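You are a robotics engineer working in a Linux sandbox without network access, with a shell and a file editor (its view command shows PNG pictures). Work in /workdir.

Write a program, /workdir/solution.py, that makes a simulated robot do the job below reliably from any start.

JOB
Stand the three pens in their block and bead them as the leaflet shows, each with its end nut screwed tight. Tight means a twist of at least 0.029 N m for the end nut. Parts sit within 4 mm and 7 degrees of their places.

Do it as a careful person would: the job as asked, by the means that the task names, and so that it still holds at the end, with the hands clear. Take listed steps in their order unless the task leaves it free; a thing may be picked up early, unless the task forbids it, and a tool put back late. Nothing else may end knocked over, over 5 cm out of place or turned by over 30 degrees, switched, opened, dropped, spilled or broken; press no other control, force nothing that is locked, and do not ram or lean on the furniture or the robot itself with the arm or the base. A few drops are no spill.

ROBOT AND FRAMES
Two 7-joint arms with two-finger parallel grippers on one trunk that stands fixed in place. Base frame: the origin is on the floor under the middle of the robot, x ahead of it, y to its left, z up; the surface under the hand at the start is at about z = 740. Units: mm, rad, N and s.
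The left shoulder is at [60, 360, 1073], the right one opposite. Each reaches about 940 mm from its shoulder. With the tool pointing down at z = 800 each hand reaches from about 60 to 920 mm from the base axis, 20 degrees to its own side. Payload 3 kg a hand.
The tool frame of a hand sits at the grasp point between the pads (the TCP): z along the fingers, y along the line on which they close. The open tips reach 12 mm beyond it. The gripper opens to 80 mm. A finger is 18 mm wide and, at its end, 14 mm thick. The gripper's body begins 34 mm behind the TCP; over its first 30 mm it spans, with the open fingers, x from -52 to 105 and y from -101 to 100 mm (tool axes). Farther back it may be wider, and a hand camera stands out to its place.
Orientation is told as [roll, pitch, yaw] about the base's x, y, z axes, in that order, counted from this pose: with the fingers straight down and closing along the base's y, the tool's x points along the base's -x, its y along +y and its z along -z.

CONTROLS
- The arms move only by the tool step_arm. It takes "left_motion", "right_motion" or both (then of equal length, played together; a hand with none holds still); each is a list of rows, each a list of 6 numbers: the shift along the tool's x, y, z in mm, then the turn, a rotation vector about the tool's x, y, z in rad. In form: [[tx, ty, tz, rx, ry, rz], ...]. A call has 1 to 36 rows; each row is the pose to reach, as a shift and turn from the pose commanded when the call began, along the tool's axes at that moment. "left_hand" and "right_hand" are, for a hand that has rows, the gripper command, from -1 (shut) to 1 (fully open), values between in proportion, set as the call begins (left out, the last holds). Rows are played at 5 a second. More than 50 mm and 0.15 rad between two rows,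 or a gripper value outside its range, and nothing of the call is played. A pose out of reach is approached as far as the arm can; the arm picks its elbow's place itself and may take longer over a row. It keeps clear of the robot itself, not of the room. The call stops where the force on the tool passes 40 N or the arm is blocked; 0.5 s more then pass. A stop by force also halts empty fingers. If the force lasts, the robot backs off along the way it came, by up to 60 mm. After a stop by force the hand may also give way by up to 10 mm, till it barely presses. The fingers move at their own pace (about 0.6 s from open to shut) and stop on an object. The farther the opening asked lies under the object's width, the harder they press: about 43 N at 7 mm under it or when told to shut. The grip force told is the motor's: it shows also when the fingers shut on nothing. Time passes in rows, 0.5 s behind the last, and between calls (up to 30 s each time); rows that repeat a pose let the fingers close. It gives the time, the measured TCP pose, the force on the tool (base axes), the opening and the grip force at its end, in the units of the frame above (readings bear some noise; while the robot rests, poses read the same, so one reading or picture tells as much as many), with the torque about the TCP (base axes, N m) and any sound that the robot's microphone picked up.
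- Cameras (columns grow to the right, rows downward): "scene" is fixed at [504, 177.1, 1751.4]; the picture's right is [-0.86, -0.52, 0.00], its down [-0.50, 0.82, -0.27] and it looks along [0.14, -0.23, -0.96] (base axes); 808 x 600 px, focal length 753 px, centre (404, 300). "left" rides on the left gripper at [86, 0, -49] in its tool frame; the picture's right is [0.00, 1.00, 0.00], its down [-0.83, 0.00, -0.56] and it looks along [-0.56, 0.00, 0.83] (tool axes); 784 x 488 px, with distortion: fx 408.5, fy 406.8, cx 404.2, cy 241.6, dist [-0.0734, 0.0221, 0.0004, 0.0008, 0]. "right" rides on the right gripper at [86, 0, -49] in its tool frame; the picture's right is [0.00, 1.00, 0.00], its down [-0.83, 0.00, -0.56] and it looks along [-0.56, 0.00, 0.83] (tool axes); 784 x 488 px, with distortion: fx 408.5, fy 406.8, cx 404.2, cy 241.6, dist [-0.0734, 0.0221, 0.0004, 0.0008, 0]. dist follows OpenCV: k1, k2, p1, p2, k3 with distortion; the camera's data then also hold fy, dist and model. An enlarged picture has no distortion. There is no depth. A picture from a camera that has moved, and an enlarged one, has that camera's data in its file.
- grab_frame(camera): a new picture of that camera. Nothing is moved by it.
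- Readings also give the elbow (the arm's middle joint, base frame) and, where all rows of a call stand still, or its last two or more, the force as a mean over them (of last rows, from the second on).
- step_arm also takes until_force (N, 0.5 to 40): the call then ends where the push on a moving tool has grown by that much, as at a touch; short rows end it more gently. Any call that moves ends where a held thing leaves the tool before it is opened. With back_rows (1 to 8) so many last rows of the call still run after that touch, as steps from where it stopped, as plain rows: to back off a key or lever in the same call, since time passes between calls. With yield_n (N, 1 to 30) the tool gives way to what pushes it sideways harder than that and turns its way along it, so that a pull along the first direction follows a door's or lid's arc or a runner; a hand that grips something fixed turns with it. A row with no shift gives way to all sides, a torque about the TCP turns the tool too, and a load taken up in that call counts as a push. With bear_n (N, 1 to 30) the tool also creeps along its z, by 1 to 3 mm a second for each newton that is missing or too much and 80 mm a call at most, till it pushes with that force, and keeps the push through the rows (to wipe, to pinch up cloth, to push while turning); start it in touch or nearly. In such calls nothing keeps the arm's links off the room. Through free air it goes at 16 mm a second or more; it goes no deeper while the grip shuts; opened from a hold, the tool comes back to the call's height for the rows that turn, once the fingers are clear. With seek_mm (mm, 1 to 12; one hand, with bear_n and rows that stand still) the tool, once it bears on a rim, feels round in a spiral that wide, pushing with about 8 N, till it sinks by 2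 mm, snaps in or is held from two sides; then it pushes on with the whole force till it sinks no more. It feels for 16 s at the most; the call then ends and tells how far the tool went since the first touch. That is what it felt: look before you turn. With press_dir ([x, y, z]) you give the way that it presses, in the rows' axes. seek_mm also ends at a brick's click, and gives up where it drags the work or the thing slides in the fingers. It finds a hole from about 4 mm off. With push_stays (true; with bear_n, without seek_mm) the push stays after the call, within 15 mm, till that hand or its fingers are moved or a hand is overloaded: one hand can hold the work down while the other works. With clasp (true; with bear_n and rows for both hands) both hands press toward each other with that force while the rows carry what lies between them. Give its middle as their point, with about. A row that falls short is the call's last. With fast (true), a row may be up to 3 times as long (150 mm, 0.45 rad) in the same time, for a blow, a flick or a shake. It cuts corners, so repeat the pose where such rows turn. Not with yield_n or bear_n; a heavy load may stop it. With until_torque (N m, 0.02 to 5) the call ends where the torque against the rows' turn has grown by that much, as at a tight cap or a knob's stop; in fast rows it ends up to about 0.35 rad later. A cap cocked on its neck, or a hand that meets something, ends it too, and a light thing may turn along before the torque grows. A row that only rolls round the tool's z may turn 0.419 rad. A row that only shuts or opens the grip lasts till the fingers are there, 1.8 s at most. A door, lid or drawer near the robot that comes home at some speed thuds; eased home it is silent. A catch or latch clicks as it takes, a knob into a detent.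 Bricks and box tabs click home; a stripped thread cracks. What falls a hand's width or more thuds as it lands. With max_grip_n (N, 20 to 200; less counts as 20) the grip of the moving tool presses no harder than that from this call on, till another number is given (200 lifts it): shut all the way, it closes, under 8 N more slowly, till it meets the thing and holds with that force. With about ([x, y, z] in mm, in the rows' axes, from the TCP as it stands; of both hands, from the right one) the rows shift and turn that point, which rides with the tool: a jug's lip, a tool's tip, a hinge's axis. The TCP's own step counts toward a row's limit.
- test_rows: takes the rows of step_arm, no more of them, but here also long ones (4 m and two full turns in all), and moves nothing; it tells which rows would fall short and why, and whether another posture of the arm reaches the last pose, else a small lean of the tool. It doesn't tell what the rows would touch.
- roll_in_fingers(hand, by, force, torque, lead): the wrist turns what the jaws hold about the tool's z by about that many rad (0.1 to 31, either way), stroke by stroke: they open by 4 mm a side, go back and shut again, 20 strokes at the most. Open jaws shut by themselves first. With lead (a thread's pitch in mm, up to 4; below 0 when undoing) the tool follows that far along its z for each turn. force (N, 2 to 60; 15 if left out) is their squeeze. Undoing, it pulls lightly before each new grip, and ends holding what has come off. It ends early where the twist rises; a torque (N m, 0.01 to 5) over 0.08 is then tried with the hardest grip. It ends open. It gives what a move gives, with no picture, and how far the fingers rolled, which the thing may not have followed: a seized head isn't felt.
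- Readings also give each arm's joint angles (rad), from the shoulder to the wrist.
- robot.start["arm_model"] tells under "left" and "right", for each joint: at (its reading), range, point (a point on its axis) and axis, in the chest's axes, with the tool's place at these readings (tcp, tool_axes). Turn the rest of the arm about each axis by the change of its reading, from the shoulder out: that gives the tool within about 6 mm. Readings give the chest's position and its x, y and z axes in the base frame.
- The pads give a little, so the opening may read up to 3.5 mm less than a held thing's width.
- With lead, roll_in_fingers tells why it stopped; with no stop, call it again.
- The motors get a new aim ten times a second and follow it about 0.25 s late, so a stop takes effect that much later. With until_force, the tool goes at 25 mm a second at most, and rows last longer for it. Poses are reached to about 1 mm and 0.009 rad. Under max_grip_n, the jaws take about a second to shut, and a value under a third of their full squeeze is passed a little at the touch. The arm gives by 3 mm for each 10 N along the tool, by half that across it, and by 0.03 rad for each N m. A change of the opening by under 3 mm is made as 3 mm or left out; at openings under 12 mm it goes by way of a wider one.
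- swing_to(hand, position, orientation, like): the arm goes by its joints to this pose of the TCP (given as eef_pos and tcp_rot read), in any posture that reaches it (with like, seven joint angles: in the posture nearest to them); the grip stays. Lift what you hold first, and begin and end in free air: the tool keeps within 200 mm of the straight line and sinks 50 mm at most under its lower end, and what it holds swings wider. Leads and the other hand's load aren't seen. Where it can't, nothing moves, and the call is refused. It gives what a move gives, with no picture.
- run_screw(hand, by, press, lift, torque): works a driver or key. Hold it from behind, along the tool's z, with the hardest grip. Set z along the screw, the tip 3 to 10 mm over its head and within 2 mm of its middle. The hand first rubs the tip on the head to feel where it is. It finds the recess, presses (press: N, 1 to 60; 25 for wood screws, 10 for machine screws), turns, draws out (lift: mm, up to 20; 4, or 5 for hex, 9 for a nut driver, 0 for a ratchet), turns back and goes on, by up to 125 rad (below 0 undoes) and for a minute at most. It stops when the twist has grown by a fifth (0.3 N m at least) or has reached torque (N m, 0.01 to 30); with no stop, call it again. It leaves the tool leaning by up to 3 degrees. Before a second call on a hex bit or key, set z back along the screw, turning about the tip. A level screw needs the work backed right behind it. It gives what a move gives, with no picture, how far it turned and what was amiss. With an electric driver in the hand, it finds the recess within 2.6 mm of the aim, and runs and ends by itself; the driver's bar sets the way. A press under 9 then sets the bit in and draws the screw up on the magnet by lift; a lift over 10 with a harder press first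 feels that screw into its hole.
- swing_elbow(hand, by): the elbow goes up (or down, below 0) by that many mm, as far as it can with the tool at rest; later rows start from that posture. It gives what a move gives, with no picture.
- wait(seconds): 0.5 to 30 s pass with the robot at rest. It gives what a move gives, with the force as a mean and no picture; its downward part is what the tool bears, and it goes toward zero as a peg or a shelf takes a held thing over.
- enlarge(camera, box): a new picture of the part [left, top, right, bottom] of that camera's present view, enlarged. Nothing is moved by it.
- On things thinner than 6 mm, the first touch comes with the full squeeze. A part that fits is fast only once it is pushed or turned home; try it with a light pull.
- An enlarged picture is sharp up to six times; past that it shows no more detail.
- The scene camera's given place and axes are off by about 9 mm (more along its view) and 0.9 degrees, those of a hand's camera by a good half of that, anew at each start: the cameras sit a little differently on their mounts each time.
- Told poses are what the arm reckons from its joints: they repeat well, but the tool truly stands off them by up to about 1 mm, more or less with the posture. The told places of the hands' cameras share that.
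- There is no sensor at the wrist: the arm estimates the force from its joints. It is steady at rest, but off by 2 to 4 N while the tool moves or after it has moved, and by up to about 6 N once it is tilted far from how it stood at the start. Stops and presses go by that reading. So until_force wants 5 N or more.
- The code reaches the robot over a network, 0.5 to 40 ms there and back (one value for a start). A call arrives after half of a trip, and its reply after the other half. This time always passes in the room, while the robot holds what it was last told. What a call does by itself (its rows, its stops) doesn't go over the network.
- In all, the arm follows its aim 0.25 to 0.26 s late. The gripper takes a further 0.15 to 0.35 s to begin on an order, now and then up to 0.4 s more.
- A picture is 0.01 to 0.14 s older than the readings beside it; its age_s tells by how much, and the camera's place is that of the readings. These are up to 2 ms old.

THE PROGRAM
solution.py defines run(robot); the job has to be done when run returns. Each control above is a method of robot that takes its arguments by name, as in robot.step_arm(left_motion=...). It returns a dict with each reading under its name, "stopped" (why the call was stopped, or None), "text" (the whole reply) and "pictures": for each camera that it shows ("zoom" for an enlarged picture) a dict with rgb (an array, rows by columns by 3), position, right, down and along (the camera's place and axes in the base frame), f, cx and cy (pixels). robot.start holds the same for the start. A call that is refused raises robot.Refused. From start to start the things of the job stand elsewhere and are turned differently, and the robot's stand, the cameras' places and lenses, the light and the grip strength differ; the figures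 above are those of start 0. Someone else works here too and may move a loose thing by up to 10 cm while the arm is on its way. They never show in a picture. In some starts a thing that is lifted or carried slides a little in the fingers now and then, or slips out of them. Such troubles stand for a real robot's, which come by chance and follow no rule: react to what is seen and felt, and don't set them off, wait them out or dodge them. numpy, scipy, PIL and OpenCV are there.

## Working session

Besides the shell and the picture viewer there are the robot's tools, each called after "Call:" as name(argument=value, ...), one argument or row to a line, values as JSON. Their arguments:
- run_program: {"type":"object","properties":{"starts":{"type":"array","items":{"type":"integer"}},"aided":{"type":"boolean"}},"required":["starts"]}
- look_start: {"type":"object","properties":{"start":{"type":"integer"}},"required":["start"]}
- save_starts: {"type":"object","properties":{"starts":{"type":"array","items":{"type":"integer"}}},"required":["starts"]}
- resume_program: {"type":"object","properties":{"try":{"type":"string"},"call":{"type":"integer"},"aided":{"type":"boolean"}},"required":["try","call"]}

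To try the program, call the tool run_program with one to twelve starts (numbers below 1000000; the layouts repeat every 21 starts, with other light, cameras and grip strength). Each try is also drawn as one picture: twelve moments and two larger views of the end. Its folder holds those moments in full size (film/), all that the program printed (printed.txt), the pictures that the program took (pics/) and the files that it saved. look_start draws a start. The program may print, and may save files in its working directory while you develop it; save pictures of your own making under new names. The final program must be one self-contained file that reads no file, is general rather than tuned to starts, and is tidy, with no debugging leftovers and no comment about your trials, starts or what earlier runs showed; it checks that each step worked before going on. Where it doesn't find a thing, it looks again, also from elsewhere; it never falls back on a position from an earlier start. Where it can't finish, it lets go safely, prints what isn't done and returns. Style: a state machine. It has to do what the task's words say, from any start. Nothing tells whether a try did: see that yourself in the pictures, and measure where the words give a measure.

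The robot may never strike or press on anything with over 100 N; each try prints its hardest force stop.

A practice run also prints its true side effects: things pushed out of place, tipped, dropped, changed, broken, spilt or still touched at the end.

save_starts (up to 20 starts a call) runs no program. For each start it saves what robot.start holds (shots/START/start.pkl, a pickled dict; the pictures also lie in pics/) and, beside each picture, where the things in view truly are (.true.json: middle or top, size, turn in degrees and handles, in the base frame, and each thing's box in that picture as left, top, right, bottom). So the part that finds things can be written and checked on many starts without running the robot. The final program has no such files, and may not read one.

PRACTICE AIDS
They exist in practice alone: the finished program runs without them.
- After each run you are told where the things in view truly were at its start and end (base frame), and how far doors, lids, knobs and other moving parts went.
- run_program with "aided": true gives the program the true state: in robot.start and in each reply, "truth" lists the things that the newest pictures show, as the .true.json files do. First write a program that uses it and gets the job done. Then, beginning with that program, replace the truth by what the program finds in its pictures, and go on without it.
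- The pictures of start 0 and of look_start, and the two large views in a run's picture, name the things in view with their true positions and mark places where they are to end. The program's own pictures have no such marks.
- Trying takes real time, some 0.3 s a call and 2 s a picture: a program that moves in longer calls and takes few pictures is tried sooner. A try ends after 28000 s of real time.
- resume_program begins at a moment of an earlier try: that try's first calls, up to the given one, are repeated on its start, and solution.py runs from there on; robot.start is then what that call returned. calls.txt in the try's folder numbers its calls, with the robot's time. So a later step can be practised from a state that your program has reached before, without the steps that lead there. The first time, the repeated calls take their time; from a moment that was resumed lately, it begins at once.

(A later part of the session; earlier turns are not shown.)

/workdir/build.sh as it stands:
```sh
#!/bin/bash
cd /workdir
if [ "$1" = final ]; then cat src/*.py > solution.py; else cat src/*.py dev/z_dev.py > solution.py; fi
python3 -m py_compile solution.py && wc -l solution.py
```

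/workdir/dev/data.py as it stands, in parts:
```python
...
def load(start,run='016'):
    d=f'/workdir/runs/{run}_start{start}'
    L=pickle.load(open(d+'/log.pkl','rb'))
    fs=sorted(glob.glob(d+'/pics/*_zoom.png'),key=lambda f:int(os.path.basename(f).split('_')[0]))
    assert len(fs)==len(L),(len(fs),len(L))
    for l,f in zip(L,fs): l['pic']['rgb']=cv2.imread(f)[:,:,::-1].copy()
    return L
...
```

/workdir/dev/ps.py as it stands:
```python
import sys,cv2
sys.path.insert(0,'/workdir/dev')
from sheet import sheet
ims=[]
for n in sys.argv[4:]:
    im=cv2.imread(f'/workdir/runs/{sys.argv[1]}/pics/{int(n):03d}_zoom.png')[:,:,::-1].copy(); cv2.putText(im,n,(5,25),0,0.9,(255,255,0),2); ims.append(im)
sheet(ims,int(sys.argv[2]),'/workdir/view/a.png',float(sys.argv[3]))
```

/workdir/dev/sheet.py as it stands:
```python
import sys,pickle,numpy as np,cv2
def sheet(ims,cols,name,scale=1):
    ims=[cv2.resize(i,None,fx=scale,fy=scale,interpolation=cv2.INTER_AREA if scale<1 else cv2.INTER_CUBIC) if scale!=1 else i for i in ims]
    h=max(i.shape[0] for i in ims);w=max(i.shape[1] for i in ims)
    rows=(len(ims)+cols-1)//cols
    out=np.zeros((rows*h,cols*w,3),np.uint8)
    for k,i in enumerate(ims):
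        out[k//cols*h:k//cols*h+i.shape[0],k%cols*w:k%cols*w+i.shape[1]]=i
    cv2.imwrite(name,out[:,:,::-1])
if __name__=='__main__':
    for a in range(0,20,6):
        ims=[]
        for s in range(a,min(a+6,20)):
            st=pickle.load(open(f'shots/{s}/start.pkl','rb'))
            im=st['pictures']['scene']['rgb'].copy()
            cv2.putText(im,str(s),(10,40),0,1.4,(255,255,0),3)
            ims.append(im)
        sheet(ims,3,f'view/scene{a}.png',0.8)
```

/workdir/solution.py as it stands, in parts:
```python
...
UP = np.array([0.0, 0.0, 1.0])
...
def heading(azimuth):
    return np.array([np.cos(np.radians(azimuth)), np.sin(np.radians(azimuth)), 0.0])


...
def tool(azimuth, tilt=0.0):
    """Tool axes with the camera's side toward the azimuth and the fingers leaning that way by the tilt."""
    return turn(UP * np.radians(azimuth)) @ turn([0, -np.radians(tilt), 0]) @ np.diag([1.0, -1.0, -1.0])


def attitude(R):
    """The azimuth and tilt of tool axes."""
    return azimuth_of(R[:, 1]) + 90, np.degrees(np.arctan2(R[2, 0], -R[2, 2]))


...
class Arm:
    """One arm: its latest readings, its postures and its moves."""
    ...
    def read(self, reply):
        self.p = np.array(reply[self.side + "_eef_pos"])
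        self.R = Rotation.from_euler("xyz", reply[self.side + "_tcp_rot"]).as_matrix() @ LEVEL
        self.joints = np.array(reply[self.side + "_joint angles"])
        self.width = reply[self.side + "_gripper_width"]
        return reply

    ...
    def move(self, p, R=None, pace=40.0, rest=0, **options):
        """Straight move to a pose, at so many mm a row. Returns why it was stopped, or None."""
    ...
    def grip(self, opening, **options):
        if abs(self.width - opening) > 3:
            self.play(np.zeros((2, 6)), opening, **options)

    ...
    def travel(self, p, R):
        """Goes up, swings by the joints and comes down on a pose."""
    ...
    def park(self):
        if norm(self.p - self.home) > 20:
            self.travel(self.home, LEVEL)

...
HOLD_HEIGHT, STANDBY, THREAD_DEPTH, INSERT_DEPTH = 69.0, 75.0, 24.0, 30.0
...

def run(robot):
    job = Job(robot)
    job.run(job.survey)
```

```bash
cd /workdir && python3 dev/ps.py 064_start195 3 0.6 847 928 930 931 940 963; ls runs/064_start195/film
```

```text
00_0s.png
01_49s.png
02_114s.png
03_178s.png
04_277s.png
05_430s.png
06_678s.png
07_838s.png
08_1032s.png
09_1274s.png
10_1650s.png
11_1996s.png
```

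View /workdir/view/a.png

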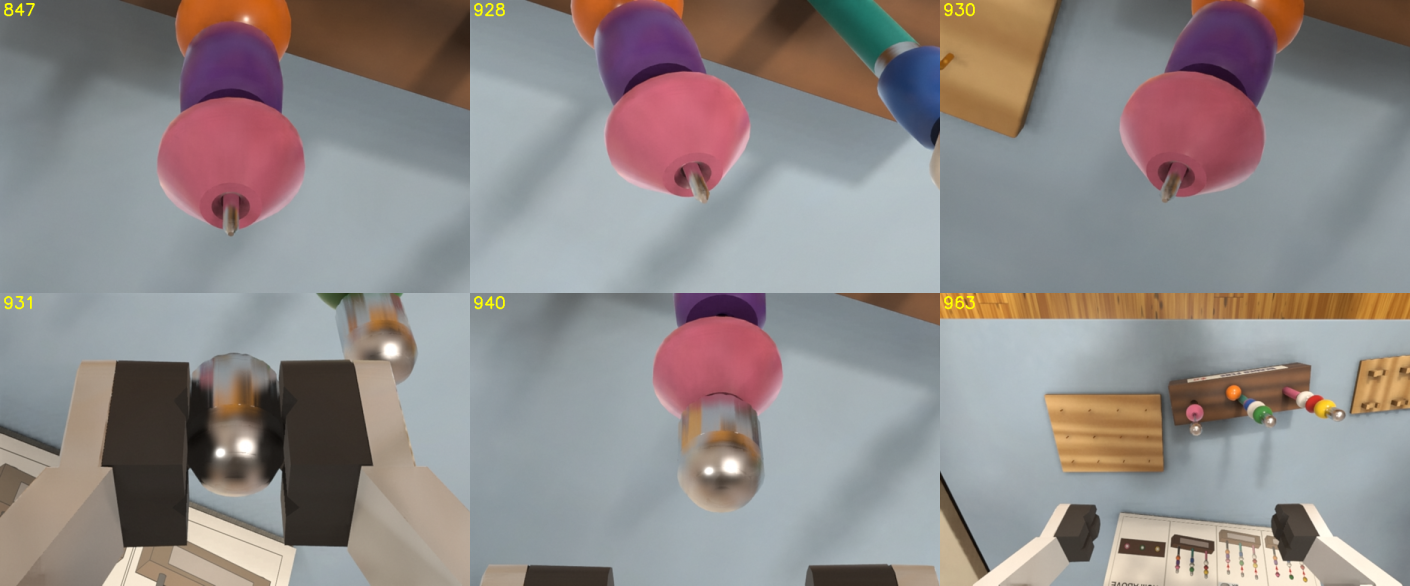

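```bash
cd /workdir && cp solution.py dev/solution_064.py && rm -rf dev/src_064 && cp -r src dev/src_064 && python3 - <<'E'
s=open('/workdir/solution.py').read()
s=s[:s.index('def run(robot):')]+'''
def run(robot):
    def show(tag):
        r = robot.grab_frame(camera="scene")
        out = []
        for t in r["truth"]:
            n = t.get("name", "")
            if any(k in n for k in ("orange", "purple", "pink diamond", "black pen")):
                out.append((n[:8], [round(float(v), 1) for v in t["middle"]]))
        print(tag, r.get("time"), out)
    left, right = Arm(robot, "left"), Arm(robot, "right")
    show("start")
    for i in range(3):
        robot.wait(seconds=8); show("wait")
    right.park(); show("parked")
    R = tool(8, 88); p = np.array([657., -44, 747 + 69]) - 4 * heading(8)
    standby = p - STANDBY * R[:, 2] + 25 * UP
    left.travel(standby - 30 * R[:, 1], R); show("standby")
    for i in range(4):
        robot.wait(seconds=2); show("wait")
'''
open('/workdir/solution.py','w').write(s)
E
ls shots | head -3; python3 -c "
import json,glob
f=glob.glob('/workdir/shots/*/pics/*scene.true.json')[0]; j=json.load(open(f)); print(type(j)); print((j if isinstance(j,list) else list(j.values())[0])[:1])"; grep -n "^PEN_SEAT\|PEN_SEAT," src/*.py | head -3
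```

```text
0
1
10
<class 'dict'>
src/d_shapes.py:65:PEN_LENGTH, BARREL_END, PEN_SEAT, HOLE_DEPTH = 148.0, 82.0, 8.0, 38.0
src/f_table.py:440:        spots = cuboid(range(585, 820, 20), range(-440, 460, 20), (TABLE + PEN_SEAT,))Traceback (most recent call last):
  File "<string>", line 3, in <module>
    f=glob.glob('/workdir/shots/*/pics/*scene.true.json')[0]; j=json.load(open(f)); print(type(j)); print((j if isinstance(j,list) else list(j.values())[0])[:1])
                                                                                                          ~~~~~~~~~~~~~~~~~~~~~~~~~~~~~~~~~~~~~~~~~~~~~~~~~~^^^^
TypeError: 'float' object is not subscriptable
```

```bash
cd /workdir && python3 -c "
import json,glob
f=glob.glob('/workdir/shots/*/pics/*scene.true.json')[0]; j=json.load(open(f)); print({k:(v[:1] if isinstance(v,list) else v) for k,v in j.items()})"; grep -rn "truth" dev/*.py | grep -v solution_ | head -5
```

```text
{'time_s': 0.0, 'things': [{'name': 'pen block', 'centre': [747.0, 192.0, 763.0], 'size': [210.0, 64.0, 46.0], 'yaw': 1.0, 'tilt': 0, 'foot_top_z': [740.0, 786.0], 'box': [281, 190, 360, 356]}]}
dev/e1.py:3:    T=truth(robot.start)
dev/e10.py:12:        for t in r.get('truth',[]):
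dev/e10.py:27:        TAG[0]=tag; a.look(pts,margin); LOG[-1]['truth']=dict(T); LOG[-1]['p2']=rb.last.get(a.side+'_eef_pos')
dev/e2.py:3:    T=truth(robot.start)
dev/e3.py:3:    T=truth(robot.start)
```

```bash
cd /workdir && sed -i 's/t\["middle"\]/t["centre"]/' solution.py && sed -i 's/for t in r\["truth"\]:/for t in (r["truth"]["things"] if isinstance(r["truth"], dict) else r["truth"]):/' solution.py && tail -22 solution.py | head -10
```

```text
def run(robot):
    def show(tag):
        r = robot.grab_frame(camera="scene")
        out = []
        for t in (r["truth"]["things"] if isinstance(r["truth"], dict) else r["truth"]):
            n = t.get("name", "")
            if any(k in n for k in ("orange", "purple", "pink diamond", "black pen")):
```

Call:
resume_program(
  try="064_start195",
  call=882,
  aided=true,
)

```text
start 195: the program ran to its end; ended at 1115 s after 22 calls; force stops 0; side effects: none; picture: runs/065_start195/film.png
truly, at the start (base frame, mm): pen block middle [772.0, 139.0, 763.0], turned -169.0 degrees; pink pen middle [664.0, 311.0, 759.0], turned -84.0 degrees; white round bead middle [680.0, -267.0, 758.0], turned -90.0 degrees; red diamond bead middle [610.0, 129.0, 750.0], turned 34.0 degrees; yellow round bead middle [650.0, -59.0, 750.0], turned 149.0 degrees; teal pen middle [669.0, 260.0, 759.0], turned -84.0 degrees; blue barrel bead middle [680.0, -398.0, 750.0], turned 47.0 degrees; white diamond bead middle [853.0, 24.0, 750.0], turned 46.0 degrees; green round bead middle [765.0, 43.0, 750.0], turned 157.0 degrees; black pen middle [658.0, 361.0, 759.0], turned -84.0 degrees; orange round bead middle [897.0, -266.0, 750.0], turned 19.0 degrees; purple barrel bead middle [735.0, -102.0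, 758.0], turned 178.0 degrees; pink diamond bead middle [593.0, -213.0, 750.0], turned 69.0 degrees; end nut middle [730.0, -219.0, 756.0], turned -90.0 degrees; end nut middle [730.0, -171.0, 756.0], turned -90.0 degrees; end nut middle [780.0, -267.0, 756.0], turned -90.0 degrees
truly, at the end (base frame, mm): pen block middle [649.0, 26.0, 763.0], turned -82.0 degrees; pink pen middle [639.0, 98.0, 822.0], turned -68.0 degrees; white round bead middle [639.0, 98.0, 840.0], turned -54.0 degrees; red diamond bead middle [639.0, 100.0, 860.0], turned -23.0 degrees; yellow round bead middle [639.0, 100.0, 880.0], turned -174.0 degrees; teal pen middle [648.0, 28.0, 822.0], turned -43.0 degrees; blue barrel bead middle [647.0, 29.0, 840.0], turned 86.0 degrees; white diamond bead middle [647.0, 30.0, 860.0], turned 54.0 degrees; green round bead middle [646.0, 31.0, 880.0], turned 90.0 degrees; black pen middle [657.0, -43.0, 822.0], turned -93.0 degrees; orange round bead middle [651.0, -50.0, 840.0], turned 11.0 degrees; purple barrel bead middle [647.0, -44.0, 860.0], turned 100.0 degrees; pink diamond bead middle [654.0, -43.0, 880.0], turned 104.0 degrees; end nut middle [646.0, 31.0, 900.0], turned -70.0 degrees; end nut middle [639.0, 101.0, 900.0], turned -126.0 degrees; end nut middle [653.0, -42.0, 900.0], turned -62.0 degrees
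start None [('black pe', [661.0, -42.0, 822.0]), ('orange r', [660.0, -44.0, 840.0]), ('purple b', [659.0, -41.0, 860.0]), ('pink dia', [663.0, -40.0, 880.0])]
wait None [('black pe', [658.0, -41.0, 822.0]), ('orange r', [654.0, -46.0, 840.0]), ('purple b', [652.0, -40.0, 860.0]), ('pink dia', [657.0, -38.0, 880.0])]
wait None [('black pe', [657.0, -43.0, 822.0]), ('orange r', [651.0, -50.0, 840.0]), ('purple b', [647.0, -44.0, 860.0]), ('pink dia', [654.0, -43.0, 880.0])]
wait None [('black pe', [657.0, -43.0, 822.0]), ('orange r', [651.0, -50.0, 840.0]), ('purple b', [647.0, -44.0, 860.0]), ('pink dia', [654.0, -43.0, 880.0])]
parked None [('black pe', [657.0, -43.0, 822.0]), ('orange r', [651.0, -50.0, 840.0]), ('purple b', [647.0, -44.0, 860.0]), ('pink dia', [654.0, -43.0, 880.0])]
standby None [('black pe', [657.0, -43.0, 822.0]), ('orange r', [651.0, -50.0, 840.0]), ('purple b', [647.0, -44.0, 860.0]), ('pink dia', [654.0, -43.0, 880.0])]
wait None [('black pe', [657.0, -43.0, 822.0]), ('orange r', [651.0, -50.0, 840.0]), ('purple b', [647.0, -44.0, 860.0]), ('pink dia', [654.0, -43.0, 880.0])]
wait None [('black pe', [657.0, -43.0, 822.0]), ('orange r', [651.0, -50.0, 840.0]), ('purple b', [647.0, -44.0, 860.0]), ('pink dia', [654.0, -43.0, 880.0])]
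wait None [('black pe', [657.0, -43.0, 822.0]), ('orange r', [651.0, -50.0, 840.0]), ('purple b', [647.0, -44.0, 860.0]), ('pink dia', [654.0, -43.0, 880.0])]
wait None [('black pe', [657.0, -43.0, 822.0]), ('orange r', [651.0, -50.0, 840.0]), ('purple b', [647.0, -44.0, 860.0]), ('pink dia', [654.0, -43.0, 880.0])]
```

```bash
cd /workdir && python3 - <<'E'
s=open('/workdir/dev/solution_064.py').read()
s=s[:s.index('def run(robot):')]+'''
def run(robot):
    def show(tag):
        r = robot.grab_frame(camera="scene")
        out = []
        for t in (r["truth"]["things"] if isinstance(r["truth"], dict) else r["truth"]):
            n = t.get("name", "")
            if any(k in n for k in ("orange", "purple", "pink diamond", "black pen")) or ("nut" in n and t["centre"][1] < -20):
                out.append((n[:3], [round(float(v)) for v in t["centre"]], t.get("tilt"), t.get("yaw")))
        print(tag, right.p.round(1), out)
    left, right = Arm(robot, "left"), Arm(robot, "right")
    show("start")
    print(attitude(right.R))
    p = right.p.copy()
    for i in range(1, 9):
        st = right.move(p - 1.2 * i * UP, until_force=7, pace=1.5)
        show(f"{i} {st}")
        if st:
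            break
    right.grip(23); show("open")
    right.move(right.p + 30 * UP); show("up")
    robot.wait(seconds=8); show("wait")
'''
open('/workdir/solution.py','w').write(s)
E
grep -n "^SEATS\|SEATS =" src/*.py
```

```text
src/d_shapes.py:66:SEATS = (92.0, 112.0, 132.0, 151.0)                 # from the pen's tip to the middles of its beads and its nut
```

Call:
resume_program(
  try="064_start195",
  call=878,
  aided=true,
)

```text
start 195: the program ran to its end; ended at 1084 s after 23 calls; force stops 0; side effects: none; picture: runs/066_start195/film.png
truly, at the start (base frame, mm): pen block middle [772.0, 139.0, 763.0], turned -169.0 degrees; pink pen middle [664.0, 311.0, 759.0], turned -84.0 degrees; white round bead middle [680.0, -267.0, 758.0], turned -90.0 degrees; red diamond bead middle [610.0, 129.0, 750.0], turned 34.0 degrees; yellow round bead middle [650.0, -59.0, 750.0], turned 149.0 degrees; teal pen middle [669.0, 260.0, 759.0], turned -84.0 degrees; blue barrel bead middle [680.0, -398.0, 750.0], turned 47.0 degrees; white diamond bead middle [853.0, 24.0, 750.0], turned 46.0 degrees; green round bead middle [765.0, 43.0, 750.0], turned 157.0 degrees; black pen middle [658.0, 361.0, 759.0], turned -84.0 degrees; orange round bead middle [897.0, -266.0, 750.0], turned 19.0 degrees; purple barrel bead middle [735.0, -102.0, 758.0], turned 178.0 degrees; pink diamond bead middle [593.0, -213.0, 750.0], turned 69.0 degrees; end nut middle [730.0, -219.0, 756.0], turned -90.0 degrees; end nut middle [730.0, -171.0, 756.0], turned -90.0 degrees; end nut middle [780.0, -267.0, 756.0], turned -90.0 degrees
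truly, at the end (base frame, mm): pen block middle [649.0, 26.0, 763.0], turned -82.0 degrees; pink pen middle [639.0, 97.0, 822.0], turned -68.0 degrees; white round bead middle [639.0, 98.0, 840.0], turned -54.0 degrees; red diamond bead middle [639.0, 100.0, 860.0], turned -23.0 degrees; yellow round bead middle [639.0, 100.0, 880.0], turned -174.0 degrees; teal pen middle [648.0, 28.0, 822.0], turned -43.0 degrees; blue barrel bead middle [647.0, 29.0, 840.0], turned 86.0 degrees; white diamond bead middle [647.0, 30.0, 860.0], turned 54.0 degrees; green round bead middle [646.0, 31.0, 880.0], turned 90.0 degrees; black pen middle [661.0, -42.0, 822.0], turned -94.0 degrees; orange round bead middle [661.0, -41.0, 840.0], turned -5.0 degrees; purple barrel bead middle [663.0, -41.0, 860.0], turned 99.0 degrees; pink diamond bead middle [663.0, -41.0, 880.0], turned 78.0 degrees; end nut middle [646.0, 31.0, 900.0], turned -70.0 degrees; end nut middle [639.0, 101.0, 900.0], turned -126.0 degrees; end nut middle [664.0, -41.0, 900.0], turned -62.0 degrees
] [('bla', [660, -43, 822], 2, -90.0), ('ora', [660, -43, 840], 2, -2.0), ('pur', [661, -43, 860], 2, 105.0), ('pin', [662, -43, 880], 2, 82.0), ('end', [664, -42, 906], 0, -62.0)]
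(np.float64(208.01763618189725), np.float64(2.7262239862647803e-17))
1 None [663.2 -42.2 910.3] [('bla', [660, -43, 822], 2, -90.0), ('ora', [660, -43, 840], 2, -2.0), ('pur', [661, -43, 860], 2, 105.0), ('pin', [662, -43, 880], 2, 82.0), ('end', [664, -42, 905], 0, -62.0)]
2 None [663.2 -42.2 909.3] [('bla', [660, -43, 822], 2, -90.0), ('ora', [660, -43, 840], 2, -2.0), ('pur', [661, -43, 860], 2, 105.0), ('pin', [662, -43, 880], 2, 82.0), ('end', [664, -42, 903], 0, -62.0)]
3 None [661.9 -42.5 908.5] [('bla', [660, -43, 822], 2, -93.0), ('ora', [661, -42, 840], 2, -4.0), ('pur', [662, -42, 860], 2, 103.0), ('pin', [663, -42, 880], 2, 80.0), ('end', [663, -42, 903], 0, -62.0)]
4 None [663.6 -42.  907.1] [('bla', [661, -43, 823], 3, -94.0), ('ora', [661, -42, 841], 3, -5.0), ('pur', [663, -42, 861], 3, 99.0), ('pin', [663, -42, 881], 3, 78.0), ('end', [664, -42, 901], 2, -62.0)]
5 None [663.3 -42.1 906.6] [('bla', [661, -43, 822], 3, -94.0), ('ora', [661, -42, 840], 3, -5.0), ('pur', [663, -42, 860], 3, 99.0), ('pin', [663, -42, 880], 3, 78.0), ('end', [664, -42, 900], 2, -62.0)]
6 None [663.5 -42.  906.4] [('bla', [661, -43, 822], 3, -94.0), ('ora', [661, -42, 840], 3, -5.0), ('pur', [663, -42, 860], 3, 99.0), ('pin', [663, -42, 880], 3, 78.0), ('end', [664, -41, 900], 3, -62.0)]
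7 None [664.4 -41.9 906.1] [('bla', [661, -43, 822], 3, -94.0), ('ora', [662, -42, 840], 3, -5.0), ('pur', [663, -42, 860], 3, 99.0), ('pin', [664, -42, 880], 3, 78.0), ('end', [665, -41, 900], 3, -62.0)]
8 None [663.7 -40.8 905.4] [('bla', [661, -42, 822], 3, -94.0), ('ora', [661, -41, 840], 3, -5.0), ('pur', [663, -41, 860], 3, 99.0), ('pin', [664, -41, 880], 3, 78.0), ('end', [664, -41, 900], 3, -62.0)]
open [663.7 -40.7 905.4] [('bla', [661, -42, 822], 3, -94.0), ('ora', [661, -41, 840], 3, -5.0), ('pur', [663, -41, 860], 3, 99.0), ('pin', [663, -41, 880], 3, 78.0), ('end', [664, -41, 900], 3, -62.0)]
up [662.2 -42.9 926.7] [('bla', [661, -42, 822], 3, -94.0), ('ora', [661, -41, 840], 3, -5.0), ('pur', [663, -41, 860], 3, 99.0), ('pin', [663, -41, 880], 3, 78.0), ('end', [664, -41, 900], 3, -62.0)]
wait [662.2 -42.9 926.7] [('bla', [661, -42, 822], 3, -94.0), ('ora', [661, -41, 840], 3, -5.0), ('pur', [663, -41, 860], 3, 99.0), ('pin', [663, -41, 880], 3, 78.0), ('end', [664, -41, 900], 3, -62.0)]
```

```bash
cd /workdir && ./build.sh final && cmp solution.py dev/solution_064.py
```

```text
1967 solution.py
```

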